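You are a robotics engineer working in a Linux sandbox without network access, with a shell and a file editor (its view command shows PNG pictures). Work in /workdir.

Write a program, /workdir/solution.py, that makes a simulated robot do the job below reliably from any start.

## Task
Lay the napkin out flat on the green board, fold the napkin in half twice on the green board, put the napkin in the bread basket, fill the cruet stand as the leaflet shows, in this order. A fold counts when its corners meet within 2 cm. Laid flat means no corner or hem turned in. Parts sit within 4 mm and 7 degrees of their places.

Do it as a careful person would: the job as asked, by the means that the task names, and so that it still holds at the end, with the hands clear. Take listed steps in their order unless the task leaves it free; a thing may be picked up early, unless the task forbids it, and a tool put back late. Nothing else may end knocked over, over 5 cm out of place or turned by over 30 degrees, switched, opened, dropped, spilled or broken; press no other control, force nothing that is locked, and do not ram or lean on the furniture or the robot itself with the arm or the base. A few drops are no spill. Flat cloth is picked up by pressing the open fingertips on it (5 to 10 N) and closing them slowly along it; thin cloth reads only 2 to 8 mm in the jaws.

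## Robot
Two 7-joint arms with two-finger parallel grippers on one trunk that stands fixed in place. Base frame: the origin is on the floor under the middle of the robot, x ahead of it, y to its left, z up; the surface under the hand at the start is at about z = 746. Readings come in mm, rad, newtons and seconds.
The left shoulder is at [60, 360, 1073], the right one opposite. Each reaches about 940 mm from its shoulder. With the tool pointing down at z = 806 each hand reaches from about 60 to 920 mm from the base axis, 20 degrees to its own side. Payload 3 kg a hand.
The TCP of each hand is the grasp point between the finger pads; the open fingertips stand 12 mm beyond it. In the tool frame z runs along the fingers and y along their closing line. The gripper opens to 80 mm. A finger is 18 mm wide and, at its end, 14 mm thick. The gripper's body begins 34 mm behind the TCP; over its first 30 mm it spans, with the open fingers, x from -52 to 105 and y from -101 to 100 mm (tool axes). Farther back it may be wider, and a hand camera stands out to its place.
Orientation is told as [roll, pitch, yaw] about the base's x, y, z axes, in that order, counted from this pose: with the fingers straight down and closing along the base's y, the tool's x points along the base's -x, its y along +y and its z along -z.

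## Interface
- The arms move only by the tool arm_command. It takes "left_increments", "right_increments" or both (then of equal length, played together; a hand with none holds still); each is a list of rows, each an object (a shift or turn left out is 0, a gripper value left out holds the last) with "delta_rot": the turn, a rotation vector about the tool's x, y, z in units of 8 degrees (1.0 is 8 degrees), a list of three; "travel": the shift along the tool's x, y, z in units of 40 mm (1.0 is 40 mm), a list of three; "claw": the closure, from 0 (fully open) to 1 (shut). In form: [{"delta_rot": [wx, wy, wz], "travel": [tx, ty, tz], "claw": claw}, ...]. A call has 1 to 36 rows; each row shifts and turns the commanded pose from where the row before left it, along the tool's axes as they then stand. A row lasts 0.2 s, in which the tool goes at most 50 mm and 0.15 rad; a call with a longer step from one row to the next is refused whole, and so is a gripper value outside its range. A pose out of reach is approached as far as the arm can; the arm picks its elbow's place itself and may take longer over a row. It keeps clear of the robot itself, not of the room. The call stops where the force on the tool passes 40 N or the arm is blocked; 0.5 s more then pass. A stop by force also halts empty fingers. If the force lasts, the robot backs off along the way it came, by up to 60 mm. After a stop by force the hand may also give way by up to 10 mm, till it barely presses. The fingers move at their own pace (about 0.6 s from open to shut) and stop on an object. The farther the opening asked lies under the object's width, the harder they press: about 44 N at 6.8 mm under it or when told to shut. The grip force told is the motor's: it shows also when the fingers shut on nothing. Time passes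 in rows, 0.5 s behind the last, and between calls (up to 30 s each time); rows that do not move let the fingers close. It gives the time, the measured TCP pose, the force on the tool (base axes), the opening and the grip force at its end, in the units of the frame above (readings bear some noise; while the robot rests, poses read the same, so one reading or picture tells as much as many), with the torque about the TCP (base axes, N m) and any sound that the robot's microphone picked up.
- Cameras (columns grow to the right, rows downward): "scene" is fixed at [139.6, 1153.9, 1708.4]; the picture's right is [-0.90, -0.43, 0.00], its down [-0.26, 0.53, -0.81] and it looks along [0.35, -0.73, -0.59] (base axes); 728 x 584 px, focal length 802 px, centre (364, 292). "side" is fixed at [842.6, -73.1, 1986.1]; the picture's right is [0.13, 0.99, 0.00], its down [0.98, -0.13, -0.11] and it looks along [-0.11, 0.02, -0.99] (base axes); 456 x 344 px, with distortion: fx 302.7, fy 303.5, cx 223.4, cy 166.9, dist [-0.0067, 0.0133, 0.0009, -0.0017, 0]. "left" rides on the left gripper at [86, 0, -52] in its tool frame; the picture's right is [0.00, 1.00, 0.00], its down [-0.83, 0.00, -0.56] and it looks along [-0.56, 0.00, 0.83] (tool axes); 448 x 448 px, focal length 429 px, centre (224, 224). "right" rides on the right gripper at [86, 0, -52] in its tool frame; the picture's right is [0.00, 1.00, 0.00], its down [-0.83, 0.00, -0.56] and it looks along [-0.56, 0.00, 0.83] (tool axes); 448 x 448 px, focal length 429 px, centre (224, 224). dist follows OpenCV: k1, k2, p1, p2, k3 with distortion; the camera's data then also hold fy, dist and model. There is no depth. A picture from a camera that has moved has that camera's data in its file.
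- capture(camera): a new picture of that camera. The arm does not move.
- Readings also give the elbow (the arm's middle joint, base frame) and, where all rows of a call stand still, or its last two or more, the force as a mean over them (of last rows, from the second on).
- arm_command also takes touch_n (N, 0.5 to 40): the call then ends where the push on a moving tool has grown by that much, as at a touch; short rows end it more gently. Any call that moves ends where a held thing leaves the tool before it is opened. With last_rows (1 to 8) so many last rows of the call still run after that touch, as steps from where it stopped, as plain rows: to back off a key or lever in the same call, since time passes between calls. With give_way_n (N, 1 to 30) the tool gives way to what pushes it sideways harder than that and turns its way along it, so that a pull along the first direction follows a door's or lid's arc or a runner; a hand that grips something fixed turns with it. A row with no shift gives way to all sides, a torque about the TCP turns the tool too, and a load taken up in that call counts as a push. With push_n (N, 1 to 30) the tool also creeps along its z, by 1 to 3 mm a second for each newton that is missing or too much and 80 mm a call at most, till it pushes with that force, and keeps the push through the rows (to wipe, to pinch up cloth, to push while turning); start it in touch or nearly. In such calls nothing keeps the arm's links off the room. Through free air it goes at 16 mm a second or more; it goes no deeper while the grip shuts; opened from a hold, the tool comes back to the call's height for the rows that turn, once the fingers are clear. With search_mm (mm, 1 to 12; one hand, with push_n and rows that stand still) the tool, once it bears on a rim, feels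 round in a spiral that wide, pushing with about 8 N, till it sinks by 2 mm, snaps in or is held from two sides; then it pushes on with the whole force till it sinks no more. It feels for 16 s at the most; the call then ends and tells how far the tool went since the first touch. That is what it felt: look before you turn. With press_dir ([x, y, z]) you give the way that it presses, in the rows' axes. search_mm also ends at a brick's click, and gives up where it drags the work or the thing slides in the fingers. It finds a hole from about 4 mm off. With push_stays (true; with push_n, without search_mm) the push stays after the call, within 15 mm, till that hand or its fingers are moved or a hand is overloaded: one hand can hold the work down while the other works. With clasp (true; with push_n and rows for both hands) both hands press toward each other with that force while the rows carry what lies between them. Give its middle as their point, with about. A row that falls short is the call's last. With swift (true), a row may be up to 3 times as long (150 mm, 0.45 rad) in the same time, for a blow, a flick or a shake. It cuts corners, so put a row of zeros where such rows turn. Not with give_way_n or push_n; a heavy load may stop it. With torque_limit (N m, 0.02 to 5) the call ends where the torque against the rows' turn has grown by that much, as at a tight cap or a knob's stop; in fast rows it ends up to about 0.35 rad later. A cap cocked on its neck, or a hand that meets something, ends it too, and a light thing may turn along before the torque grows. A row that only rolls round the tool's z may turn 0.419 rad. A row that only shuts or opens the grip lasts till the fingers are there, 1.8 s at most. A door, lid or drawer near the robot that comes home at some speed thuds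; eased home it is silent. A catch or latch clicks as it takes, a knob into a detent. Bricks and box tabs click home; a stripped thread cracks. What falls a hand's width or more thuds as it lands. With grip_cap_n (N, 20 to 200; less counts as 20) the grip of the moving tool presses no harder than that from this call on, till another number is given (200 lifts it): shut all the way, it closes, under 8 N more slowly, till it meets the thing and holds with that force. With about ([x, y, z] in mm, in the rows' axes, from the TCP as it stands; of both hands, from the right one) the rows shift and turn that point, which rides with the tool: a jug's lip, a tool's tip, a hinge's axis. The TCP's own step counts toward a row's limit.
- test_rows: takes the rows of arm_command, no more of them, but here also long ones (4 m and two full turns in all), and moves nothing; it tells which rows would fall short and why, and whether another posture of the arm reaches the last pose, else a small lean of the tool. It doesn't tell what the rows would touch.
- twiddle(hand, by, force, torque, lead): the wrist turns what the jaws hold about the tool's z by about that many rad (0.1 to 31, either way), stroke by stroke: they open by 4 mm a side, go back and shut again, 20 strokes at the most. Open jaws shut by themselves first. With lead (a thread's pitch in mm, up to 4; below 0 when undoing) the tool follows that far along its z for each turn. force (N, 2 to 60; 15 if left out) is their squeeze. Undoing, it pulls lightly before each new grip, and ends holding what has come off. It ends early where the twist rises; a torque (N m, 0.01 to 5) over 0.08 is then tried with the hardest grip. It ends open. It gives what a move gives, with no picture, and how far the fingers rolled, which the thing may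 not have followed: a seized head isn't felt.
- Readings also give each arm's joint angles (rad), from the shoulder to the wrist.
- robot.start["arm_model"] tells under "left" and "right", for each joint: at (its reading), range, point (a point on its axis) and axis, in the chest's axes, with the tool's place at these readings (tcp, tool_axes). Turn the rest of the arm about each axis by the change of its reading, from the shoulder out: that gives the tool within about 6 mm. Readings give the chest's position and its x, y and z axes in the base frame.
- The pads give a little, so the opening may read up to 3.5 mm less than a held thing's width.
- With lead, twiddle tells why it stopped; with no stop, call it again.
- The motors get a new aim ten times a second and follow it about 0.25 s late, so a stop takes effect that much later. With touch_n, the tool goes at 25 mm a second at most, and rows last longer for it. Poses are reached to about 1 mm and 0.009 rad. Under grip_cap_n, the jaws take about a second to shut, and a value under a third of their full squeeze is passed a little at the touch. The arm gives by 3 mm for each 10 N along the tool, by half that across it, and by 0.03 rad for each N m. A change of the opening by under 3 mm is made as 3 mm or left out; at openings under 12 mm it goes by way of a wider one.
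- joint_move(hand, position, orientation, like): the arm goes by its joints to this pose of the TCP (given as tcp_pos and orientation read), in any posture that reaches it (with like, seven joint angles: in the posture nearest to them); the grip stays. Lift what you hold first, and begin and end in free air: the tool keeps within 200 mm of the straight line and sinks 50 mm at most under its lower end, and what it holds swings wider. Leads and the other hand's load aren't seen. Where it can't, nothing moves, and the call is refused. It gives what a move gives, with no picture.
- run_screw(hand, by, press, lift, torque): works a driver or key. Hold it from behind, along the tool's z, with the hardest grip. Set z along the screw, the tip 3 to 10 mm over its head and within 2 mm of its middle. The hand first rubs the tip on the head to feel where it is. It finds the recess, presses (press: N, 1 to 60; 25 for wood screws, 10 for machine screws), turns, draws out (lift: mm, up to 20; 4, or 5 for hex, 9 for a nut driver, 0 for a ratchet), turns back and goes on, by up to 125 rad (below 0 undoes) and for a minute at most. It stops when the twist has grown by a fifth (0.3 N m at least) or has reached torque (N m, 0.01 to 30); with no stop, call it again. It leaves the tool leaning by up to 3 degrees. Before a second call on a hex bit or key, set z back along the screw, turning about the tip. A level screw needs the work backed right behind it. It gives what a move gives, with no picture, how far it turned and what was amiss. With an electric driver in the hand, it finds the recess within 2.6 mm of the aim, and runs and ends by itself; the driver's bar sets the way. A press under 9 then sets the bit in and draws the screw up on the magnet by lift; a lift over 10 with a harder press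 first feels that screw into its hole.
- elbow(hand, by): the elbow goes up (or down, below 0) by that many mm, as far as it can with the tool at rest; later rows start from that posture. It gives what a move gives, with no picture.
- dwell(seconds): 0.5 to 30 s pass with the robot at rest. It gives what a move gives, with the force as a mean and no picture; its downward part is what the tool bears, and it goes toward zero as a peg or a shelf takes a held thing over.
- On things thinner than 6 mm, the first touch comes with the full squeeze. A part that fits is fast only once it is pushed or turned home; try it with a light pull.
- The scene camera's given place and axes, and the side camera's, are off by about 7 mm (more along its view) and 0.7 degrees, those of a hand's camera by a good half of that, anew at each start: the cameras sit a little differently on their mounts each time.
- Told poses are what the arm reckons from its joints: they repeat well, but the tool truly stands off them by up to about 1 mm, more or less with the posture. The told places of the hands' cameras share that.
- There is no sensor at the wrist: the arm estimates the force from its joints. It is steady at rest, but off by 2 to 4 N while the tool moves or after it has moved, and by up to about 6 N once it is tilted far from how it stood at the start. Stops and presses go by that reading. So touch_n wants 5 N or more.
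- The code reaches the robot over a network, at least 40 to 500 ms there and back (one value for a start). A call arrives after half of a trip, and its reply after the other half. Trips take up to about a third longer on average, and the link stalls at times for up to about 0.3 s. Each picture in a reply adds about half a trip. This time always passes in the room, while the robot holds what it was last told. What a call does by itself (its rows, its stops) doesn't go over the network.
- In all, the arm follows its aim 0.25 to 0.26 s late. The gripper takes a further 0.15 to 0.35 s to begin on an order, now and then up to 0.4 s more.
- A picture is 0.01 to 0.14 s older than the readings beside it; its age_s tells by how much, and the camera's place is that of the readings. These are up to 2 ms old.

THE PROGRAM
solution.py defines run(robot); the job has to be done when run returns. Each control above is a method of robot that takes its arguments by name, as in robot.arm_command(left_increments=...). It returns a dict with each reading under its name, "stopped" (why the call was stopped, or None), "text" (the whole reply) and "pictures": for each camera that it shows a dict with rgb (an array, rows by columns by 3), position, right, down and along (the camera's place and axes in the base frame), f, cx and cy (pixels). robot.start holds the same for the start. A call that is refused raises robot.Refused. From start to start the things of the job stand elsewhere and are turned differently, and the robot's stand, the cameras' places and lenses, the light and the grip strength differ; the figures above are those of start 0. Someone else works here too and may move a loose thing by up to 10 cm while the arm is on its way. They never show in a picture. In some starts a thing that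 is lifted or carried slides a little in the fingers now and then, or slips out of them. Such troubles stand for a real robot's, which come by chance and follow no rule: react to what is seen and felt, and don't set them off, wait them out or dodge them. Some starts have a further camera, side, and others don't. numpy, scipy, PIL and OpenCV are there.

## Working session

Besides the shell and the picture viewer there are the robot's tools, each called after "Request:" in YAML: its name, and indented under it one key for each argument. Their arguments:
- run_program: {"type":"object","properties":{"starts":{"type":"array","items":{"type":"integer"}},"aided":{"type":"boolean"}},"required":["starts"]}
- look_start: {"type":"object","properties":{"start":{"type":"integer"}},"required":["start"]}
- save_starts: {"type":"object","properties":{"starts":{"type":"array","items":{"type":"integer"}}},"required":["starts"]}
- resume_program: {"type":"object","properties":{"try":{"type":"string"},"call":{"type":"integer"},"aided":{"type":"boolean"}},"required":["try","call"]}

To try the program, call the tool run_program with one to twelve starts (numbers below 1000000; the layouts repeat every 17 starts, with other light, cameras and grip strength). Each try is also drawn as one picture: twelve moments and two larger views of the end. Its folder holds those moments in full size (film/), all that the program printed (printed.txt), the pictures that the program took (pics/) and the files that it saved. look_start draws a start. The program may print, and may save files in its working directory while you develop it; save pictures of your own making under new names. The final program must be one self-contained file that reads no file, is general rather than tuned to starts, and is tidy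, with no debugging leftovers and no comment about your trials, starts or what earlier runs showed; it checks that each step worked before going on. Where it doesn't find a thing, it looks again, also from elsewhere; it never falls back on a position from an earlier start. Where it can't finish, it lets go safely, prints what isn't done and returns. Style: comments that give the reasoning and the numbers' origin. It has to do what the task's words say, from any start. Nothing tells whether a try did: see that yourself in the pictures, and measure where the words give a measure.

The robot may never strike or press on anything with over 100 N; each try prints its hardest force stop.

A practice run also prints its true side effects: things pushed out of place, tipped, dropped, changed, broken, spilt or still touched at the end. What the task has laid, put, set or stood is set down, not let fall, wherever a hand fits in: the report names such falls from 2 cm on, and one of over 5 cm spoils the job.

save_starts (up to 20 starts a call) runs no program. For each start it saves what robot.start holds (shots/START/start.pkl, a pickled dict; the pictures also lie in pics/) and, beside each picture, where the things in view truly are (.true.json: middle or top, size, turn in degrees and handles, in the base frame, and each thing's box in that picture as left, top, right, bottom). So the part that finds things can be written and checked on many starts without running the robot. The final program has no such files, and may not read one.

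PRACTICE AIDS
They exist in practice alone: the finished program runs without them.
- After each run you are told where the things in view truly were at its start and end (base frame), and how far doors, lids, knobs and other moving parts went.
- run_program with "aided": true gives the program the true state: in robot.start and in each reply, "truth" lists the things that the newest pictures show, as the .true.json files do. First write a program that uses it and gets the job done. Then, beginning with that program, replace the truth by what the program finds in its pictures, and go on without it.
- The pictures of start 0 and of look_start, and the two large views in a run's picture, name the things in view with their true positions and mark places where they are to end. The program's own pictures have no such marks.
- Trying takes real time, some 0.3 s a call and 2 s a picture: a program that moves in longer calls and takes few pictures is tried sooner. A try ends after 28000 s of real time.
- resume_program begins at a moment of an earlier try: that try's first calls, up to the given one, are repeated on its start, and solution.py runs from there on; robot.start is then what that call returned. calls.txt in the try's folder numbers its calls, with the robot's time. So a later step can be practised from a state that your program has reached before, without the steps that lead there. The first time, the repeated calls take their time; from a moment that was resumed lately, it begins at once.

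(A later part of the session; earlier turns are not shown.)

View /workdir/view/a.png

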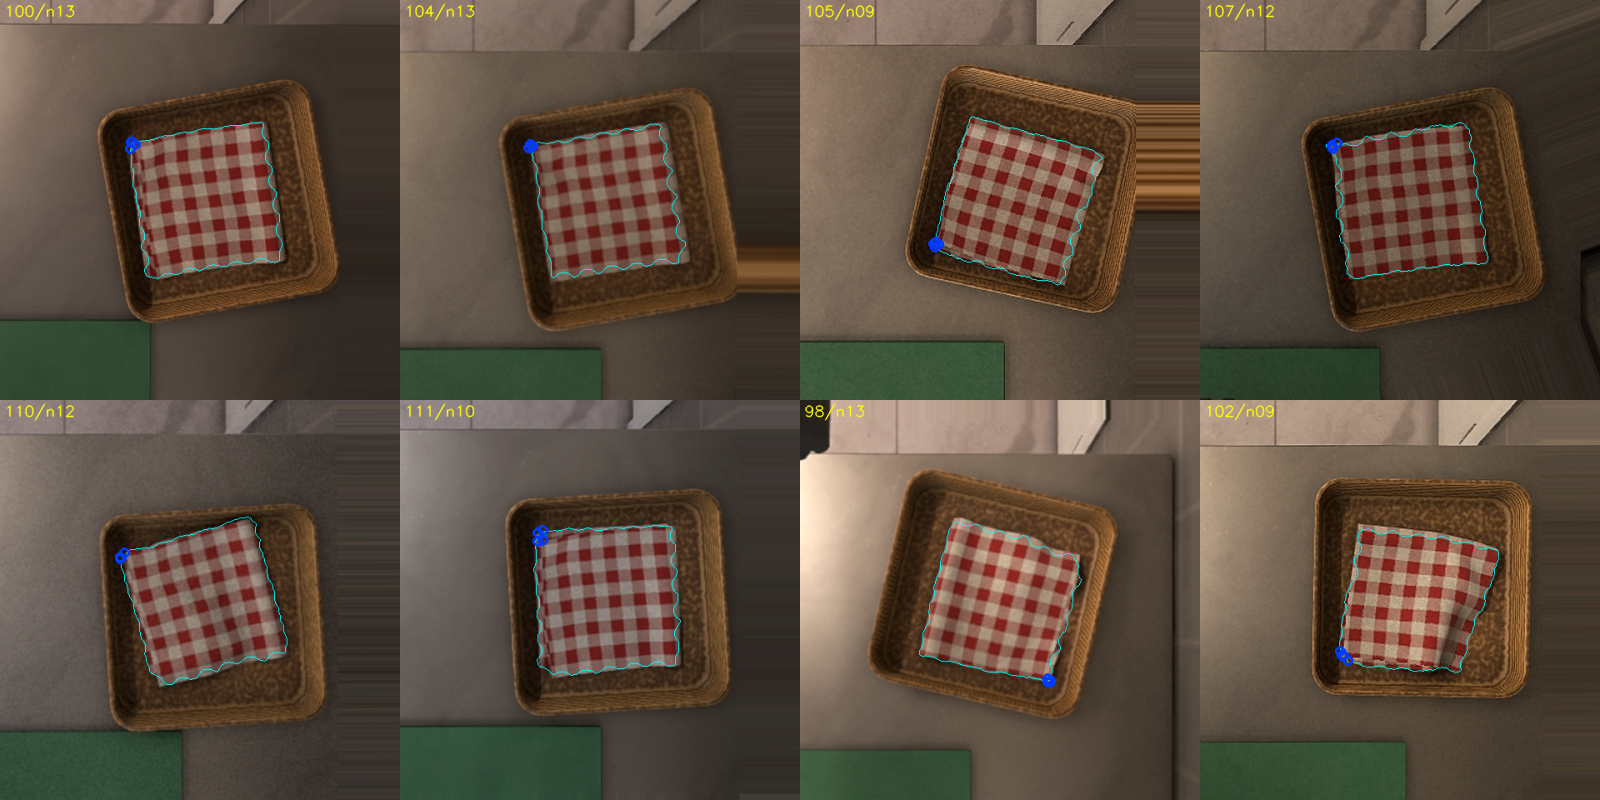

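```bash
cd /workdir; cat src/i_parts.py
```

```text
# ----------------------------------------------------------------------------- seeing the cruet set

class Part:
    """A part of the cruet set. Sizes in mm, heights from its foot, all measured in side views."""

    def __init__(self, name, hole, ring, rims, profile, grip, hues=None):
        self.name = name
        self.hole = np.array(hole, float)   # its place in the stand, as the leaflet and the coloured rings show
        self.ring = ring                    # inner and outer radius of that ring
        self.rims = rims                    # (height, radius) of the circles that show as edges from above
        self.profile = np.array(profile)    # (height, radius) up its side; the first stretch is the coloured body
        self.grip = grip                    # (height, radius) where the pads hold it
        self.hues = hues                    # degrees; none for the white and the black shaker
        self.height, self.radius = profile[-1][0], profile[0][1]

    def posts(self, xy, foot):
        return [Post(xy, max(low[1], high[1]), foot + high[0]) for low, high in zip(self.profile, self.profile[1:])]

    def hull(self, xy, foot):
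        return np.array([np.r_[xy + heading(a) * radius, foot + z] for a in range(0, 360, 30)
                         for z, radius in [*self.profile, self.profile[:2].mean(0)]])


BOTTLE = ([(2, 21), (40, 21), (77, 21), (121, 10.3)],
          [(0, 21), (77, 21), (88, 15), (97, 10), (121, 10.3), (123, 3), (140, 3)], (117, 10.3))
SHAKER = ([(2, 16), (30, 16), (62, 16.5), (66, 10)], [(0, 16), (52, 16), (62, 16.5), (66, 12)], (61, 16.5))
PARTS = [
    Part("chilli oil bottle", (0, 36), (13.6, 17), [(2, 13), (35, 13), (68, 13), (97, 8.2)],
         [(0, 13), (66, 13), (83, 8), (98, 8.2)], (94, 8.2), (8, 24)),
    Part("oil cruet", (-55.5, 30), (21.6, 24.8), *BOTTLE, (52, 85)),
    Part("vinegar cruet", (55.5, 30), (21.6, 24.8), *BOTTLE, (-14, 7)),
    Part("toothpick holder", (0, -31.5), (16.6, 20), [(2, 16), (25, 16), (49, 16)],
         [(0, 16), (49, 16), (50, 10), (62, 10)], (47, 16), (21, 38)),
    Part("salt shaker", (-53.5, -31.5), (16.6, 20), *SHAKER),
    Part("pepper shaker", (53.5, -31.5), (16.6, 20), *SHAKER),
]
SALT, PEPPER = PARTS[-2:]
PLATE_Z = TABLE_Z + 27      # the stand's upper plate
FLOOR_Z = TABLE_Z + 8       # and its lower one, on which the parts stand


def edge_field(plan):
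    """Edges as complex numbers at twice their direction, scaled by the contrast round about."""
    light = np.log(np.maximum(plan.rgb, 0) + 20)
    across, down = (ndimage.gaussian_filter(light, (0.8, 0.8, 0), order=o) for o in ((0, 1, 0), (1, 0, 0)))
    contrast = ndimage.gaussian_filter((across ** 2 + down ** 2).sum(-1), 2.5) + 6e-4
    return ((across + 1j * down) ** 2).sum(-1) / contrast * plan.seen


def circle_response(plan, field, radius, waves=2):
    """How well a circle of that radius round each point runs along edges; with no waves, the field's mean on it."""
    reach = math.ceil(radius * plan.scale) + 2
    offset = np.arange(-reach, reach + 1) + 1j * np.arange(-reach, reach + 1)[:, None]
    band = np.exp(-(np.abs(offset) - radius * plan.scale) ** 2)
    return signal.fftconvolve(field, band * np.exp(-1j * waves * np.angle(offset)) / band.sum(), "same").real


def coloured_like(part, plan):
    hue, saturation, value = np.moveaxis(cv2.cvtColor(np.clip(cv2.blur(plan.rgb, (3, 3)), 0, 255), cv2.COLOR_RGB2HSV), -1, 0)
    if part.hues:
        return (saturation > 0.45) & (value > 25) & (np.abs(wrap(hue - np.mean(part.hues))) < np.ptp(part.hues) / 2)
    return (saturation < 0.4) | (value < 40)


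def side_brightness(part, xy, view):
    """The body's brightness as a share of the cap's: from the lit side about 1 for salt and 0.5 for pepper."""
    side = on_level(np.tile(xy + unit(view.position[:2] - xy) * part.radius, (8, 1)), TABLE_Z + np.linspace(8, 38, 8))
    cap = on_level([xy + heading(a) * 0.8 * part.radius for a in range(0, 360, 30)], TABLE_Z + part.height - 2)
    return float(np.median(view.colours(side).mean(-1)) / np.median(view.colours(cap).mean(-1)))


def part_evidence(part, views, centre, half, scale=1.0, foot=TABLE_Z, sunk=False):
    """Maps of how well the part's rims and its colour are seen for each place where it might stand."""
    edges = colour = weight = 0.0
    for view in views:
        circles = part.rims[-2:] if sunk else part.rims
        plans = [Plan(view, centre, half, foot + height, scale) for height, _ in circles]
        seen = np.all([plan.seen for plan in plans], 0)
        rims = np.mean([circle_response(plan, edge_field(plan), r) for plan, (_, r) in zip(plans, circles)], 0)
        # The lower body shows past the cap, more of it the more aslant it is seen.
        size = 2 * round(0.7 * part.radius * scale) + 1
        body = np.mean([cv2.blur(coloured_like(part, plan).astype(np.float32), (size, size)) for plan in plans[:2]], 0)
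        edges, colour, weight = edges + rims * seen, colour + body * seen, weight + seen
    return plans[0].xy, edges / np.maximum(weight, 1), colour / np.maximum(weight, 1), weight


def peak(xy, score):
    """The place of a map's highest value, between its pixels, and that value."""
    best = np.unravel_index(np.argmax(score), score.shape)
    near = (score > 0.9 * score[best]) & (np.linalg.norm(xy - xy[best], axis=-1) < 3)
    weights = np.where(near, score - 0.9 * score[best], 0) + 1e-12 * near
    return (np.tensordot(weights, xy, 2) / weights.sum() if near.any() else xy[best]), float(score[best])


def find_stand(views, centre, half, yaws, scale=1.0, least_seen=6.0):
    """Where the stand's rings lie best on edges, and how well (0.7 to 1.8). So many rings' worth must be in sight."""
    edges, seen = ({part.ring: 0.0 for part in PARTS} for _ in range(2))
    for view in views:
        plan = Plan(view, centre, half, PLATE_Z, scale)
        field = edge_field(plan)
        for ring in edges:
            edges[ring] += np.mean([circle_response(plan, field, radius) for radius in ring], 0, np.float32)
            seen[ring] += circle_response(plan, plan.seen, np.mean(ring), 0).astype(np.float32)

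    def fit(xy, yaw):
        found, shown = (sum(plan.at(maps[part.ring], xy + rotation(yaw) @ part.hole) for part in PARTS) for maps in (edges, seen))
        return found / np.maximum(shown, least_seen)

    grid = plan.xy[::round(2 * scale), ::round(2 * scale)].reshape(-1, 2)
    grid = grid[np.linalg.norm(grid - centre, axis=-1) < half - 90]
    scores = np.array([fit(grid, yaw) for yaw in yaws])
    turn, spot = np.unravel_index(np.argmax(scores), scores.shape)
    # A single given yaw is kept as it is.
    free = len(yaws) > 1
    best = optimize.minimize(lambda x: -fit(grid[None, spot] + x[:2], yaws[turn] + free * x[2])[0], np.zeros(3), method="Nelder-Mead",
                             options={"initial_simplex": np.eye(4, 3, -1), "xatol": 0.02})
    return Block(grid[spot] + best.x[:2], yaws[turn] + free * best.x[2], (88, 60), PLATE_Z), -best.fun


def find_parts(wanted, views, centre, half, room_at):
    """Where the wanted parts stand; the two shakers are not told apart. `room_at` gives the free room round points."""
    spots = {}
    for part in sorted(wanted, key=lambda p: p.hues is None):
        xy, edges, colour, weight = part_evidence(part, views, centre, half)
        room = np.min([room_at(on_level(xy, TABLE_Z + 10))] +
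                      [np.linalg.norm(xy - spot, axis=-1) - other.radius for other, spot in spots.items()], 0)
        # A part's own rims score 0.5 to 1.1 and chance edges under 0.45; a second view makes it surer.
        spot, score = peak(xy, edges * (0.3 + colour) * np.minimum(weight, 2.5) ** 0.5 *
                           (room > part.radius - 4) * (edges > 0.42) * (colour > 0.2))
        if score > 0.45:
            spots[part] = spot
    return spots


def find_leaflet(views, board):
    """The leaflet's foot is a long step from the table to bright paper. Unseen, it is taken to touch the board."""
    def step(leaflet):
        lines = on_level(leaflet.foot.world([[(u, v) for u in (-7, -3, 3, 7)] for v in range(-90, 91, 6)]), TABLE_Z)
        rises = [np.log(view.colours(lines[view.shows(lines).all(1)]).mean(-1) + 10) @ [-0.5, -0.5, 0.5, 0.5] for view in views]
        return np.clip(np.concatenate(rises), 0, 0.6).sum() / max(len(np.concatenate(rises)), len(lines))

    best = max((Leaflet(board, gap, turn) for gap in range(-10, 90, 3) for turn in range(-12, 13, 2)), key=step)
    return best if step(best) > 0.2 else Leaflet(board)


def find_lying(part, views, centre, half, step, level=TABLE_Z, room_at=None):
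    """Where a part may lie on its side: a block whose first axis runs from foot to cap, and how well it fits (about 1)."""
    plans = [Plan(view, centre, half, level + part.radius) for view in views]
    weight = np.maximum(sum(plan.seen for plan in plans), 1)
    field = ndimage.gaussian_filter(sum(edge_field(plan) for plan in plans) / weight, 0.7)
    colour = 0.0
    for plan in plans:
        light = cv2.blur(plan.rgb.max(-1), (3, 3))
        light /= np.maximum(cv2.medianBlur(light.clip(0, 255).astype(np.uint8), 121), 1)
        shade = light > 1.15 if part is SALT else light < 0.8 if part is PEPPER else True
        colour = colour + (coloured_like(part, plan) & shade & plan.seen) / weight
    # The template, as complex numbers: both sides, the foot, and on a shaker the two ends of its cap.
    side = (part.profile - [part.height / 2, 0]) @ [1, 1j]
    lines = [side, side.conj()] + [[end, end.conjugate()] for end in side[[0] if part.hues else [0, 1, 3]]]
    lines = [np.array([(a + (b - a) * k, b - a) for a, b in zip(line, line[1:])
                       for k in np.arange(0.5, abs(b - a), step) / abs(b - a)]).T for line in lines]
    body = (np.linspace(side[0].real + 3, side[1].real - 3, 8) + np.linspace(-0.7j, 0.7j, 5)[:, None] * part.radius).ravel()
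    likely = (cv2.blur(colour, (part.radius,) * 2) > 0.4) & (np.abs(plans[0].xy - centre).max(-1) < half - 78)
    if room_at:
        likely &= room_at(on_level(plans[0].xy, TABLE_Z + 10)) > 8
    places = np.argwhere(likely & (np.indices(likely.shape).sum(0) % step == 0))

    def under(image, z):
        return image[places[:, :1] + z.imag.round().astype(int), places[:, 1:] + z.real.round().astype(int)]

    best = None, 0.0
    for yaw in range(0, 360, 2 * step) if len(places) else ():
        turn = np.exp(1j * math.radians(yaw))
        edges = [-(under(field, z * turn) @ np.exp(-2j * np.angle(way * turn))).real / len(z) for z, way in lines]
        # The geometric mean asks for every line: two long edges side by side are not enough.
        score = np.exp(np.log(np.maximum(edges, 0.02)).mean(0)) * under(colour, body * turn).mean(1)
        if score.max() > best[1]:
            best = Block(plans[0].xy[tuple(places[np.argmax(score)])], yaw, (part.height / 2, part.radius),
                         level + 2 * part.radius), score.max()
    return best
```

```bash
cd /workdir; cat src/j_cruet.py
```

```text
# ----------------------------------------------------------------------------- filling the cruet stand

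HOVER_Z = TABLE_Z + 180     # open fingertips clear the bottles' spouts by over 20 mm
JAW_ROOM = 9.0              # on each side of a part, coming down; half of it going up from the stand
# A hole leaves under 1 mm of play and the aim is good to 1.5 mm or so: places to try, nearest first.
HOLE_SEARCH = [np.zeros(2)] + [heading(a) * r for r, n in ((1.7, 60), (3.3, 30)) for a in range(0, 360, n)]


def best_grip(planner, poses, opening, obstacles):
    """Of some poses for the left hand, the cost and the one with most room that can also go straight up."""
    spare = np.minimum(reach_left("left", poses), reach_left("left", raised(poses, 60)))
    poses, spare = poses[spare > 8], spare[spare > 8]
    if len(poses):
        near = [o for o in obstacles if o.distance(poses[0, :3]) < 330]
        gap = np.min([planner.clearance(raised(poses, dz), opening, near) for dz in (0, 14, 32)], 0)
        cost = 160 / np.maximum(gap, 0.1) + 300 / spare + np.linalg.norm(poses[:, 4:], axis=1) / 4 + np.abs(poses[:, 3] + 45) / 60
        if gap[np.argmin(cost)] > 2.5:
            return cost.min(), poses[np.argmin(cost)]
    return math.inf, None


def round_about(xy, z, lean):
    """The poses at a point that lean only about the closing line, so that the pads stay upright."""
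    return np.array([pose(xy, z, yaw, heading(yaw) * lean) for yaw in range(-200, 130, 6)])


class Cruets:
    """Fills the stand with the left hand, bottles first, as the leaflet's steps go."""

    def __init__(self, worker):
        self.worker = worker
        self.stand = self.leaflet = None
        self.standing = {}      # the places of the parts that stand on the table
        self.lying = {}         # the blocks of those that have fallen over
        self.seated = []

    def solids(self, without=None):
        upright = [(part, xy, self.worker.surface(xy)) for part, xy in self.standing.items() if part is not without]
        upright += [(part, self.stand.world(part.hole), FLOOR_Z) for part in self.seated]
        handle = Post(self.stand.world((0, 4)), 7, TABLE_Z + 114)
        return ([self.stand, handle, self.leaflet] + [post for part, *place in upright for post in part.posts(*place)] +
                [block for part, block in self.lying.items() if part is not without])

    def above_all(self):
        """The empty hand travels higher than any part, since parts may have been moved."""
        worker, board = self.worker, self.worker.board
        worker.obstacles = [Block(board.centre, board.yaw, (600, 900), TABLE_Z + 150), self.leaflet or Leaflet(board)]

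    def room_at(self, points):
        """How far points are from where no loose part can be: the stand, the leaflet, before the table."""
        before = self.worker.board.local(points)[..., 0] + self.worker.board.half[0] + 45
        return np.min([self.stand.distance(points), self.leaflet.distance(points) + 10, before], 0)

    def survey(self):
        """Find stand, leaflet and parts from above; look from more places while something is missing."""
        worker, board = self.worker, self.worker.board
        self.above_all()
        wanted = [part for part in PARTS if part not in self.seated]
        centre, views, known = board.world((0, 310)), [], self.standing
        for places in ([(-90, 290, -175, 0), (130, 300, -175, 0), (130, 490, -175, 0), (-90, 490, -175, 0)],
                       [(-120, 90, -175, 0), (90, 70, -175, 0), (40, 200, -60, 20), (60, 560, -110, 15), (0, 400, 0, 25)]):
            for *local, yaw, slant in places:
                with contextlib.suppress(GiveUp):
                    views.append(worker.look("left", on_level(board.world(local), TABLE_Z), 480, yaw, slant))
            self.leaflet, score = find_leaflet(views, board), 0
            if self.seated:
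                _, score = find_stand([self.stand_view(copy.copy(v)) for v in views], self.stand.centre, 95, [self.stand.yaw], 1, 1.5)
            if score < 0.7:
                self.stand, score = find_stand(views, centre, 440, range(0, 360, 3))
            self.lying = {part: block for part in wanted if (block := self.search_lying(part, views, centre, 1))}
            self.standing = find_parts([part for part in wanted if part not in self.lying], views, centre, 400,
                                       lambda p: np.min([self.room_at(p)] + [b.distance(p) for b in self.lying.values()], 0))
            debug("survey", score, self.stand.centre, self.stand.yaw, {p.name[:4]: s for p, s in self.standing.items()},
                  {p.name[:4]: (s.centre, s.yaw) for p, s in self.lying.items()})
            if score > 0.7 and len(self.standing) + len(self.lying) == len(wanted):
                break
        if score < 0.55:
            raise GiveUp("the cruet stand is not to be seen")
        shakers = [self.standing.pop(part) for part in (SALT, PEPPER) if part in self.standing]
        for xy in shakers:
            self.standing.setdefault(self.which_shaker(xy, known), xy)
        for part in set(wanted) - set(self.standing) - set(self.lying):
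            if block := self.search_lying(part, views, centre, 4):
                self.lying[part] = block

    def search_lying(self, part, views, centre, tries):
        """Go over the likeliest places where the part may lie on its side, and make sure from close above."""
        empty = []
        for _ in range(tries):
            guess, score = find_lying(part, views, centre, 460, 3,
                                      room_at=lambda p: np.min([self.room_at(p)] + [e.distance(p) for e in empty], 0))
            if score < 0.2:
                break
            with contextlib.suppress(GiveUp):
                view = self.worker.look("left", on_level(guess.centre, TABLE_Z + 20), 320, -170)
                block, score = find_lying(part, [view], guess.centre, 100, 1, self.worker.surface(guess.centre))
                debug("lying?", part.name, score)
                if score > 0.65:
                    return block
            empty.append(Post(guess.centre, 30, TABLE_Z + 100))
        return None

    def which_shaker(self, xy, known):
        """In its own shadow salt looks nearly as dark as pepper, so a shaker is seen from two sides."""
        for part in (SALT, PEPPER):
            if part in known and norm(known[part] - xy) < 10:
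                return part
        light = max(side_brightness(SALT, xy, self.worker.look("left", on_level(xy, TABLE_Z + 30), 330, yaw, 25)) for yaw in (-70, 10))
        debug("shaker", light)
        return SALT if light > 0.75 else PEPPER

    def stand_view(self, view):
        """The view without what the seated parts, the stand's handle and a held part cover."""
        for part in self.seated:
            view.hide(part.hull(self.stand.world(part.hole), FLOOR_Z))
        view.hide([np.r_[self.stand.world((0, 4)) + heading(a) * radius, z] for a in range(0, 360, 45)
                   for z, radius in ((PLATE_Z, 3), (TABLE_Z + 113, 7))])
        if len(self.worker.load):
            view.hide(hand_points(self.worker.at("left"), self.worker.load))
        return view

    def stands_in_hole(self, part):
        """Seen aslant, a cap lies well beside its ring in the picture, so an empty hole is not taken for it."""
        self.above_all()
        hole = self.stand.world(part.hole)
        for yaw in (self.worker.aim["left"][3], -120, 0):
            view = self.worker.look("left", on_level(hole, FLOOR_Z + part.height), 260, yaw, 24)
            xy, edges, _, _ = part_evidence(part, [view], hole, 30, 2, FLOOR_Z, sunk=True)
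            _, score = peak(xy, edges * (np.linalg.norm(xy - hole, axis=-1) < 5))
            debug("  in", part.name, score)
            if score > 0.42:
                return True
        return False

    def plan(self, part):
        """The poses that take the part and that seat it: the same lean for both keeps it upright."""
        solids, xy, (height, radius) = self.solids(part), self.standing[part], part.grip
        options = [(best_grip(self.worker, round_about(xy, self.worker.surface(xy) + height, lean), 2 * (radius + JAW_ROOM), solids),
                    best_grip(self.worker, round_about(self.stand.world(part.hole), FLOOR_Z + height, lean), 2 * radius + JAW_ROOM, solids))
                   for lean in range(-48, 49, 6)]
        (_, take), (_, seat) = min(options, key=lambda pair: pair[0][0] + pair[1][0])
        if take is None or seat is None:
            raise GiveUp(f"the hand has no room round the {part.name}")
        return take, seat

    def close_on(self, p, radius, fast_to):
        """Come down from the hover with open jaws, feeling for the last stretch, and grip."""
        worker, opening = self.worker, 2 * (radius + JAW_ROOM)
        stopped = (worker.move({"left": [raised(p, HOVER_Z - p[2]), raised(p, fast_to)]}, 20, opening) or
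                   worker.move({"left": p}, 4, touch_n=12))
        if not stopped:
            worker.grip(["left"], np.r_[np.linspace(opening, 2 * radius, 4), 0, 0], grip_cap_n=200)
        debug("grip", stopped, worker.width("left"), worker.at("left") - p)
        return not stopped and self.holds(radius)

    def holds(self, radius):
        return -6 < self.worker.width("left") - 2 * radius < 3

    def take(self, part, p):
        """Look once more from just above, then grip the part. False if it is no longer there."""
        worker, foot = self.worker, p[2] - part.grip[0]
        hover, opening = {"left": raised(p, HOVER_Z - p[2])}, 2 * (part.grip[1] + JAW_ROOM)
        self.above_all()
        if worker.go(hover, opening):
            return False
        view = worker.picture("left")
        # A tool that leans forward looks past the part.
        if not view.shows(on_level([p[:2] + heading(a) * part.radius for a in range(0, 360, 45)], foot)).all():
            view = worker.look("left", on_level(p[:2], foot + 30), 280, p[3], 24)
            if worker.go(hover, opening):
                return False
        xy, edges, colour, _ = part_evidence(part, [view], p[:2], 30, 2, foot)
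        spot, score = peak(xy, edges * (colour > 0.2))
        debug("hover", part.name, score, spot - p[:2], p[3:])
        if score < 0.42 or norm(spot - p[:2]) > 10:
            return False
        p[:2] = spot
        return self.close_on(p, part.grip[1], part.height - part.grip[0] + 16)

    def carry(self, goal, radius, rise):
        """Lift what is held and bring it to a pose; False if it is lost on the way."""
        worker = self.worker
        stopped = worker.move({"left": raised(worker.aim["left"], rise)}, 15)
        stopped = stopped or not self.holds(radius) or worker.go({"left": goal}, step=30)
        debug("carry", stopped, worker.width("left"), worker.at("left"))
        return not stopped and self.holds(radius)

    def lower(self, p, start):
        """Down until the held part touches; slowly, since a stop comes 0.25 s late. Returns the height left."""
        worker = self.worker
        over = np.r_[p[:2], worker.aim["left"][2], p[3:]]
        if not worker.move({"left": [over, raised(p, start)]}, 15):
            worker.move({"left": raised(p, -8)}, 2, touch_n=6)
        return worker.at("left")[2] - p[2]

    def seat(self, part, p):
        """Carry the held part over its hole and let it down. False if it was lost or did not go in."""
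        worker = self.worker
        # From 125 mm up the camera sees the hole beyond the part's foot.
        if not self.carry(raised(p, 125), part.grip[1], 45):
            return False
        stand, score = find_stand([self.stand_view(worker.picture("left"))], self.stand.centre, 100, [self.stand.yaw], 2, 1.5)
        debug("stand", score, stand.centre - self.stand.centre)
        if score < 0.5 or norm(stand.centre - self.stand.centre) > 6:
            return False
        start = 42
        for offset in HOLE_SEARCH:
            p[:2] = stand.world(part.hole) + offset
            # The upper plate is 19 mm over the floor. A foot that rubs in the hole goes on if the hand yields.
            if self.lower(p, start) > 3:
                worker.grip(["left"], [0] * 10, push_n=8, give_way_n=2, press_dir=(-axes(p)[2]).tolist())
            height = worker.at("left")[2] - p[2]
            debug("down", worker.at("left") - p, worker.force("left"))
            if height < 10 or not self.holds(part.grip[1]):
                return self.holds(part.grip[1])
            start = height + 7
            worker.move({"left": raised(worker.aim["left"], start + p[2] - worker.aim["left"][2])}, 10)
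        return False

    def let_go(self, radius):
        worker = self.worker
        worker.grip(["left"], [2 * radius + JAW_ROOM] * 4)
        worker.load = np.zeros((0, 3))
        worker.move({"left": raised(worker.aim["left"], max(HOVER_Z - worker.aim["left"][2], 0))}, 20)

    def move_in(self, part):
        """One try with a standing part. If it does not go in, it is set down again where it stood."""
        worker, radius = self.worker, part.grip[1]
        take, seat = self.plan(part)
        done = False
        if self.take(part, take):
            worker.obstacles = self.solids(part)
            worker.load = (part.hull(take[:2], take[2] - part.grip[0]) - take[:3]) @ axes(take)
            done = self.seat(part, seat)
            if not done and self.holds(radius) and self.carry(raised(take, 50), radius, 30):
                self.lower(take, 25)
        self.let_go(radius)
        return done

    def stand_up(self, part):
        """Set a fallen part on its foot on the free board; if the hand has no room for that, first lay it there.

        Held by the cap with the tool leaning 52 degrees toward the cap's end, a quarter turn stands it up."""
        worker, block, solids = self.worker, self.lying[part], self.solids(part)
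        places = [worker.board.world((u, v)) for u in (-60, 40, -140) for v in (40, -60, 110)]
        xy = max(places, key=lambda place: min(min(o.distance(on_level(place, BOARD_Z + 10)) for o in solids), 130))
        z, (height, radius) = max(block.top - part.radius, block.top - 2 * part.radius + 16.5), part.grip
        yaws = wrap(block.yaw) + np.array([-360, 0])
        poses = np.array([pose(block.world((height - 4 - part.height / 2, 0)), z, yaw, heading(yaw) * -52) for yaw in yaws])
        _, take = best_grip(worker, poses, 2 * (radius + JAW_ROOM), solids)
        _, put = best_grip(worker, round_about(xy, BOARD_Z + height - 4, 38), 2 * radius + JAW_ROOM, solids)
        upright = take is not None and put is not None
        if not upright:
            radius, middle = part.radius, block.world((-0.12 * part.height, 0))
            poses = np.array([pose(middle, z, yaw, heading(yaw) * lean) for yaw in np.r_[yaws, yaws + 180] for lean in range(-30, 31, 10)])
            _, take = best_grip(worker, poses, 2 * (radius + JAW_ROOM), solids)
            if take is None:
                raise GiveUp(f"the hand has no room round the fallen {part.name}")
            turn = wrap(take[3] - 100 - block.yaw + 45) - 45 - take[3]
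            put = pose(xy, z + BOARD_Z - worker.surface(middle), take[3] + turn, rotation(turn) @ take[4:])
        debug("stand up", part.name, upright, take, put)
        self.above_all()
        if not worker.go({"left": raised(take, HOVER_Z - take[2])}, 2 * (radius + JAW_ROOM)) and self.close_on(take, radius, 45):
            worker.obstacles = solids
            worker.load = (on_level(np.vstack([block.corners(), block.centre]), block.top - 2 * part.radius) - take[:3]) @ axes(take)
            if self.carry(raised(put, 30), radius, 40):
                self.lower(put, 18)
                if upright:
                    del self.lying[part]
                    self.standing[part] = xy
            elif self.holds(radius) and self.carry(raised(take, 40), radius, 5):
                self.lower(take, 20)
        self.let_go(radius)

    def put_in(self, part):
        """One try at a part, from wherever it is. True once it is seen in its hole."""
        if part in self.lying:
            self.stand_up(part)
        return part not in self.lying and (part not in self.standing or self.move_in(part)) and self.stands_in_hole(part)

    def fill(self):
        self.worker.go({"right": REST["right"]})
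        self.survey()
        for part in PARTS:
            reason = "it was lost or did not go in"
            for _ in range(10):
                try:
                    if self.put_in(part):
                        break
                except GiveUp as hindrance:
                    reason = hindrance
                    debug("hindrance", hindrance)
                self.survey()
            else:
                raise GiveUp(f"the {part.name} is not in the cruet stand: {reason}")
            self.standing.pop(part, None)
            self.seated.append(part)
```

```bash
cd /workdir && ls && ls src dev && wc -l src/* && cat src/h_then_fold.py
```

```text
__pycache__
dev
pics
runs
shots
solution.py
src
src_bak_099
src_bak_100
src_bak_102
src_bak_105
src_old1
start0
view
dev:
a1.py
a2.py
a3.py
arm0.py
b1.py
base.py
cal_all.pkl
crop.py
dbg.py
e1.py
e2.py
e3.py
e4.py
edit.py
exp.sh
f1.py
f2.py
f3.py
fake.py
h1.py
k1.py
k10.py
k2.py
k3.py
k4.py
k5.py
k6.py
k7.py
k8.py
k9.py
known.py
last.sh
lib0.py
log.sh
m0.py
m1.py
m2.py
m3.py
m4.py
m5.py
mkknown.py
mont.py
mont2.py
mount0.pkl
n0.py
n1.py
n2.py
n3.py
names.py
old_fold.txt
over.json
pics.sh
pst.py
r1.py
r2.py
show.sh
sum.py
summ.py
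t1.py
t10.py
t11.py
t12.py
t2.py
t3.py
t4.py
t5.py
t6.py
t7.py
t8.py
t9.py
tidy.py
tile.py
u1.py
use.py
w1.py
w2.py
w3.py
w4.py
x1.py
x2.py
x3.py
x4.py
x5.py
x6.py
x7.py
x_common.py
y1.py
y10.py
y11.py
y12.py
y13.py
y14.py
y15.py
y16.py
y17.py
y18.py
y19.py
y2.py
y20.py
y21.py
y22.py
y23.py
y24.py
y3.py
y4.py
y5.py
y6.py
y7.py
y8.py
y9.py
y_common.py
y_e.py
y_pair.py
y_s.py
y_z.py
y_z2.py
z1.py
z2.py
z3.py
z4.py
z5.py

src:
0_head.txt
a_motion.py
b_camera.py
c_body.py
d_room.py
e_survey.py
f_napkin.py
f_shape.py
g_handle.py
h_spread.py
h_then_fold.py
i_parts.py
j_cruet.py
z_main.py
     6 src/0_head.txt
   166 src/a_motion.py
   140 src/b_camera.py
    85 src/c_body.py
   172 src/d_room.py
   192 src/e_survey.py
   116 src/f_napkin.py
    77 src/f_shape.py
   304 src/g_handle.py
   228 src/h_spread.py
   229 src/h_then_fold.py
   182 src/i_parts.py
   299 src/j_cruet.py
    28 src/z_main.py
  2224 total


# ----------------------------------------------------------------------------- folding and serving

EVEN = 0.9              # the checks of one wavy layer stretch by up to 0.6, those under a flap's edge by 3 and more
ATTEMPTS = 12
# The way of the hands in a fold: beyond the fold line and above the board, in lengths of the free upper half, and the tilt.
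# They rise on a bow, a little inside the cloth's length so that the lower half stays put. They sink at about 45 degrees, which
# lays the cloth as fast as it is lowered. A rounder way rolls the fold too far, and on a lower one the cloth lands short.
RISING = ((-0.97, 0.26, 22), (-0.79, 0.56, 20), (-0.48, 0.82, 14), (-0.22, 0.9, 10), (-0.05, 0.92, 18))
SINKING = ((0.28, 0.78, 10), (0.56, 0.56, 6), (0.76, 0.34, 4))
TIP_OVERHANG = 24.0     # of the packet's corner: the pads get all four layers, and the lowest does not droop and tuck under


def is_folded(napkin, before):
    """Whether the outline is half of the one before, which is given by its left, near, right and far side.

    A layer that misses by 17 mm along the fold's way makes the outline longer by half of that, and wider by all of it if across."""
    sides, (corners, along) = napkin.sides(), napkin.dents()
    longer, wider = sides[::2] - before[::2] / 2, sides[1::2] - before[1::2].max()
    if np.abs(longer).max() < 40:
        debug("folded?", longer, wider, corners, along, napkin.unevenness())
    return (along < 12 and corners.max() < 20 and np.abs(longer).max() < 8.5 and np.abs(wider).max() < 15 and
            napkin.unevenness() < EVEN)


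def lies_as(napkin, before):
    """Whether the cloth has kept its shape, but for what droops over the table's edge."""
    return 0.93 < napkin.area / before.area < 1.04 and napkin.dents()[1] < 12


def unbent(quad, lengths):
    """The quad with its near corners where they would lie if they did not droop, given its left and right side."""
    far_left, near_left, near_right, far_right = quad
    return np.array([far_left, far_left + unit(near_left - far_left) * lengths[0],
                     far_right + unit(near_right - far_right) * lengths[1], far_right])


def reach_beyond(napkin, corner, way, outward):
    """How far the cloth reaches beyond a far corner's expected place, along the fold's way and outward; 0 where it is not seen."""
    def reach(start, along, lines):
        points = start + np.arange(-36, 22)[:, None, None] * along + lines
        cloth, seen = (napkin.plan.at(image, points) > 0.5 for image in (napkin.mask, napkin.plan.seen))
        ends = [end - 36 for end, shown in zip(cloth.sum(0), seen.T) if end and shown[:end + 3].all()]
        return np.median(ends) if ends else 0.0
    ahead = reach(corner, way, np.arange(-54, -11, 3)[:, None] * outward)
    return np.array([ahead, reach(corner + way * ahead, outward, np.arange(-28, -7, 3)[:, None] * way)])


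def reach_of(napkin, corner, way):
    """How far the outline passes a corner along a way."""
    ahead, aside = ((napkin.outline - corner) @ rotation(bearing(way))).T
    return ahead[np.abs(aside) < 30].max(initial=0)


class Folder(Spreader):
    """Each fold takes the near edge at the table's front, with all of its layers, and lays it on the far one."""

    def fold_over(self, napkin, near, far, layers):
        """Take the overhanging hem close to its corners and lay it on the far one. Corners are given by hand.

        Returns where the far corners lay when the hem came down on them."""
        worker = self.worker
        way, width = unit(sum(far[h] - near[h] for h in HANDS)), norm(near["left"] - near["right"])
        # On the strip the hands need all the room there is; its left side is the open one, where the layers may not be flush.
        inset = dict(zip(HANDS, (38, 38) if layers == 1 else (18, 12)))
        starts, ends = ({h: line[h] + (line[other_hand(h)] - line[h]) * inset[h] / width for h in HANDS} for line in (near, far))
        holds = self.scoop({h: self.board.local(xy)[1] for h, xy in starts.items()}, way, 2.1 + 0.75 * layers, layers == 2)
        if holds is None:
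            return far
        # What lies in the jaws reaches beyond the fingertips' place once it is let go.
        tails, wider = {h: self.overhang(xy) - 1 for h, xy in starts.items()}, 6 * (layers - 1)

        def arc(hand, along, high, tilt, shift=0.0):
            half = (ends[hand] - starts[hand]) / 2
            free = norm(half) - tails[hand] - 6
            return holds[hand].at(starts[hand] + half + unit(half) * (6 + along * free) + shift, BOARD_Z + 10 + high * free, tilt, 0,
                                  wider * min(1 + along, 1))
        bow = [{h: arc(h, *station) for h in HANDS} for station in RISING]
        self.place = np.mean([ends[h] * 0.6 + starts[h] * 0.4 for h in HANDS], 0)
        if not self.carry(bow, 18):
            # Laid back the way it came, the cloth is likely to be ready for another try.
            passed = np.argmin([norm((station["right"] - worker.aim["right"])[:3]) for station in bow])
            worker.move({h: [station[h] for station in bow[:passed][::-1]] + path for h, path in self.at_edge(holds, (0, 14, 20, 0)).items()}, 18)
            self.leave_edge(holds)
            return far
        # From here each camera sees a far corner. What the closing jaws have drawn in is missing there, and as much again
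        # is added to the tail. The aim must be right before the layers meet, since they hardly slide on each other.
        across = rotation(90) @ way
        moved = {h: np.clip(reach_beyond(Napkin(worker.picture(h), self.board), far[h], way, across * OUTWARD[h]) -
                            reach_beyond(napkin, far[h], way, across * OUTWARD[h]), -16, 3) for h in HANDS}
        aside = (moved["left"][1] - moved["right"][1]) / 3 * across
        shifts = {h: aside + way * 2.1 * moved[h][0] for h in HANDS}
        line = [{h: arc(h, *station, shifts[h] - way * 4 * (layers - 1)) for h in HANDS} for station in SINKING]
        goals = {h: ends[h] + shifts[h] - way * (tails[h] + 3 * layers) for h in HANDS}
        debug("moved", moved, tails, far)
        debug("  true", truly())
        if self.carry(line, 14) and self.carry([{h: holds[h].at(goals[h], BOARD_Z + 14, -10, 0, wider) for h in HANDS}], 8) or worker.held:
            worker.move({h: holds[h].at(goals[h], BOARD_Z + 15, -1, 36, wider) for h in HANDS}, 5, [0, 36])
            worker.grip(HANDS, [36] * 2)
            worker.held.clear()
            # A hem that still leans on the near finger would rise with it. So that one draws back, then strokes the hem over.
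            # It goes no farther, or it would draw the top layer along by that hem.
            debug("  opened", truly())
            stroke = ((-12, 16), (-12, 26), (9, 11 + 3 * layers))
            worker.move({h: [holds[h].at(goals[h] + way * ahead, BOARD_Z + high, 2, 36, wider) for ahead, high in stroke] for h in HANDS}, 6)
            if layers == 2:
                # On the open side the top layer may have stayed back in a wave, which is brushed out toward the hem.
                debug("  stroked", truly())
                brush = ((5, 30), (-45, 28), (-38, 10), (10, 9))
                worker.move({"left": [holds["left"].at(goals["left"] + way * ahead, BOARD_Z + high, 10, 36, wider) for ahead, high in brush]}, 8)
        worker.move(self.apart({h: raised(worker.aim[h], 50) for h in HANDS}), 20)
        return {h: far[h] + way * moved[h][0] for h in HANDS}

    def fold(self, whole, layers):
        """Fold the flat napkin, or the strip that comes of it, in half. Returns the result, or None if it must be laid flat anew."""
        def ordered(napkin):
            # The strip's open side is the long one that faces away from the robot; it is turned to the left.
            longest = np.argsort(napkin.sides())[2:] if layers == 2 else [0]
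            first = max(longest, key=lambda i: (napkin.quad[i] + napkin.quad[i - 3]) @ heading(self.board.yaw + 45))
            return np.roll(napkin.quad, -first, 0), np.roll(napkin.sides(), -first)

        # The left hand's camera must keep off the bottles; the narrow strip is best taken midway between the shoulders.
        v, leeway = (-37, 10) if layers == 1 else (np.clip(-self.board.centre[1], -95, 25), 15)
        # One layer droops more than two, which may not be flush besides.
        overhang = OVERHANG + (0, 3)[layers - 1]
        napkin, (_, sides), failures, failed, slides = whole, ordered(whole), 0, False, 0
        for _ in range(16):
            shown = ordered(napkin)[0]
            far_left, near_left, near_right, far_right = quad = unbent(shown, sides[::2])
            hem, middle, over = (near_left + near_right) / 2, quad.mean(0), self.overhang([near_left, near_right])
            turn = wrap(self.board.yaw + 90 - bearing(near_left - near_right))
            debug("hem", over, self.board.local(hem), turn, "shown", self.overhang(shown[1:3]))
            if failed and (over - self.overhang(shown[1:3])).max() < 5 and over.max() < 21:
                # A hem that was missed though it stands out stiffly has to reach farther.
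                overhang, failed = over.mean() + 6, False
            # Small slides only stretch the cloth, so each one makes the aim less strict.
            if not failed and np.abs(over - overhang).max() < 3 + slides and abs(self.board.local(hem)[1] - v) < leeway + slides:
                far = self.fold_over(napkin, {"left": near_left, "right": near_right}, {"left": far_left, "right": far_right}, layers)
                failures, failed, slides = failures + 1, True, 0
            elif failed and layers == 1 and failures >= 2:
                # After two misses, another hem is brought to the front.
                self.centre(napkin, self.board.world((-10, -20)), turn + 90)
                return None
            else:
                if layers == 1:
                    choices = self.pairs(napkin, hem + heading(self.board.yaw - turn) * (215 if failed else 95), self.board.yaw - turn)
                else:
                    choices = [{h: middle + unit(middle - hem) * (ahead - 207 * (h == "left")) for h in HANDS} for ahead in (125, 107, 95)]
                # A hem that has been let fall hangs straight down; drawn back onto the table, it straightens.
                goal, failed, slides = self.on_edge(15 if failed else -overhang - 1.5, v), False, slides + (not failed)
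                if not (self.slide(choices, middle, goal + rotation(turn) @ (middle - hem), turn) or
                        self.centre(napkin, self.board.world((-35, -35)), turn / 4)):
                    return None
            napkin = self.see()
            if failed and is_folded(napkin, sides):
                # The first fold leaves the lower half where it was, so a top half that hides its corners has gone too far.
                beyond = [reach_of(napkin, corner, heading(self.board.yaw)) for corner in far.values()]
                debug("beyond", beyond)
                return napkin if layers == 2 or max(beyond) < 20 else None
            if not lies_as(napkin, whole):
                return None
        return None

    def lower_into_basket(self, length, reach):
        """The packet hangs `length` below the fingertips; laid along a diagonal, its tip lies `reach` beyond the middle."""
        worker, basket, plans = self.worker, self.worker.basket, []
        stations = ((reach - 55, length + 55, 35), (reach - 35, length - 5, 35), (reach - 60, length - 30, 35),
                    (reach - 0.55 * length, 0.62 * length, 30), (reach - 0.85 * length, 0.27 * length, 18), (reach - length + 3, 16, 10))
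        # The floor is 57 mm wider than the packet; where the reach is short, it lies toward the near side.
        for quarter, nearer in itertools.product(range(-2, 2), (0, 9, 18, 27, 40)):
            way, yaw = heading(basket.yaw + 45 + 90 * quarter), basket.yaw + 135 + 90 * quarter
            middle, floor = basket.centre + nearer * unit(SHOULDER["right"][:2] - basket.centre), BASKET_Z + nearer / 3
            leans = [reaching("right", by_tip(middle + way * far, floor + high, yaw, way * tilt, way, 0))[4:] for far, high, tilt in stations]
            path = [by_tip(middle + way * far, floor + high, yaw, lean, way, 0) for (far, high, _), lean in zip(stations, leans)]
            path.append(by_tip(middle + way * (reach - length - 10), floor + 16, yaw, leans[-1] - way * 2, way, 34))
            if reach_left("right", np.array(path)).min() > 6 and worker.clearance(np.array(path), 0).min() > 4:
                plans.append((sum(map(norm, leans)) + abs(yaw - 90) / 10 + 10 * nearer, path))
        debug("basket plans", [plan[0] for plan in plans])
        if not plans:
            raise GiveUp("the hand does not reach into the bread basket")
        over, *down, opened_up = min(plans, key=lambda plan: plan[0])[1]
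        if self.play([{"right": over}], 25) and self.play([{"right": p} for p in down], 13):
            worker.move({"right": opened_up}, 4, [0, 34])
            worker.grip(["right"], [34] * 3)
            worker.held.clear()
            worker.move({"right": reaching("right", raised(worker.aim["right"], 70))}, 15)
        self.place = worker.aim["right"][:2]

    def serve(self, folded):
        """Take the packet by the corner where its four layers end, and lay it in the basket. True once it is seen there."""
        worker, packet, loose, tries, failed = self.worker, folded, heading(self.board.yaw + 45), 0, False
        for _ in range(16):
            middle = packet.quad.mean(0)
            tip = max(packet.quad, key=lambda corner: (corner - middle) @ loose)
            turn, reach, loose = wrap(self.board.yaw + 180 - bearing(tip - middle)), norm(tip - middle), -heading(self.board.yaw)
            if not failed and abs(turn) < 7 and abs(self.overhang(tip) - TIP_OVERHANG) < 5:
                v, length = self.board.local(tip)[1], 2 * reach - self.overhang(tip) + 4
                tries, failed = tries + 1, True
                # Four layers read up to 3.5 mm, and more if a corner is doubled.
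                if holds := self.scoop({"right": v}, heading(self.board.yaw), 3.2 + 0.6 * tries):
                    lift = ((5, 44, 15), (50, 134, 10), (110, length + 55, 10))
                    if self.carry([{"right": holds["right"].at(self.on_edge(u, v), BOARD_Z + high, tilt)} for u, high, tilt in lift], 20):
                        self.lower_into_basket(length, reach + 9)
            else:
                if not self.slide([{"right": middle}], middle, self.on_edge(reach + (15 if failed else -TIP_OVERHANG - 2), -60), turn * 1.02):
                    return False
                failed = False
                worker.locate_basket()
            packet = self.see()
            worker.basket = find_basket(packet.plan.view) or worker.basket
            debug("in basket", worker.basket.local(packet.quad.mean(0)), packet.sides(), packet.unevenness())
            if worker.basket.covers(packet.outline, -4).all():
                return np.abs(packet.sides() - SIDE / 2).max() < 22 and packet.unevenness() < EVEN
            if not lies_as(packet, folded):
                return False
        return False

    def fold_and_serve(self):
        """Whatever slips or misses its mark, the napkin is laid flat again and the steps are made anew."""
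        try:
            for attempt in range(ATTEMPTS):
                strip = self.fold(self.lay_flat(attempt > 0), 1)
                packet = strip and self.fold(strip, 2)
                if packet and self.serve(packet):
                    return
            raise GiveUp("the napkin does not lie folded in the basket")
        finally:
            self.let_go()
```

```bash
cd /workdir && cat src/z_main.py src/0_head.txt dev/w1.py dev/exp.sh
```

```text
# ----------------------------------------------------------------------------- the job

def withdraw(worker):
    """Open the hands, which hold nothing aloft by now, and take them away from the work."""
    for hand in HANDS:
        with contextlib.suppress(worker.robot.Refused):
            worker.grip([hand], [max(worker.width(hand), 40)] * 3)
            worker.held.discard(hand)
            if worker.go({hand: REST[hand]}):
                worker.move({hand: reaching(hand, raised(worker.aim[hand], 100))}, 20)


def run(robot):
    worker = Worker(robot)
    open_steps = ["the napkin is not folded and in the bread basket", "the cruet stand is not filled"]
    try:
        worker.survey()
        worker.locate_basket()
        worker.feel_table_edge()
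        Folder(worker).fold_and_serve()
        del open_steps[0]
        Cruets(worker).fill()
        del open_steps[0]
    except (GiveUp, robot.Refused) as reason:
        print(f"Not done: {'; '.join(open_steps)}. Reason: {reason}")
    withdraw(worker)
"""Lays a napkin flat, folds it twice, puts it in the bread basket, and fills a cruet stand.

All is found with the hand cameras, whose mounts are first fitted to the edges of the green board. The napkin is opened
in the air. To be folded or carried it is slid a little over the table's front edge and taken by its faces. Each step is
checked in a new picture and made again if it has failed. Lengths are in mm and angles in degrees, in the base frame.
"""
LIMIT=1150
class Late(Exception): pass
def run(robot):
    robot=Logged(robot,0); ROBOT.append(robot); A=Worker(robot); old=A.picture; limit=[LIMIT]
    def picture(h):
        if A.now['time']>limit[0]: raise Late()
        return old(h)
    A.picture=picture
    A.survey(); debug('MOUNTS',{h:m for h,m in A.mounts.items()},A.board.centre,A.board.yaw)
    A.locate_basket(); A.feel_table_edge(); C=Folder(A)
    pickle.dump((A.mounts,A.board.centre,A.board.yaw,A.basket.centre,A.basket.yaw,A.table_edge),open('cal.pkl','wb'))
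    try:
        C.fold_and_serve(); debug('SERVED',A.now['time'],'#%d'%robot.n)
    except (GiveUp,Late) as e:
        debug('GIVEUP',repr(e)); return
    limit[0]=1350
    try:
        Cruets(A).fill(); debug('FILLED',A.now['time'])
    except (GiveUp,Late) as e: debug('GIVEUP',repr(e)); return
    withdraw(A); debug('END',truly())
#!/bin/bash
# usage: dev/exp.sh file.py  -> solution.py = sources + debug helpers + experiment
cd /workdir; cat src/[a-y]_*.py dev/dbg.py "$@" > solution.py; python3 -m py_compile solution.py
```

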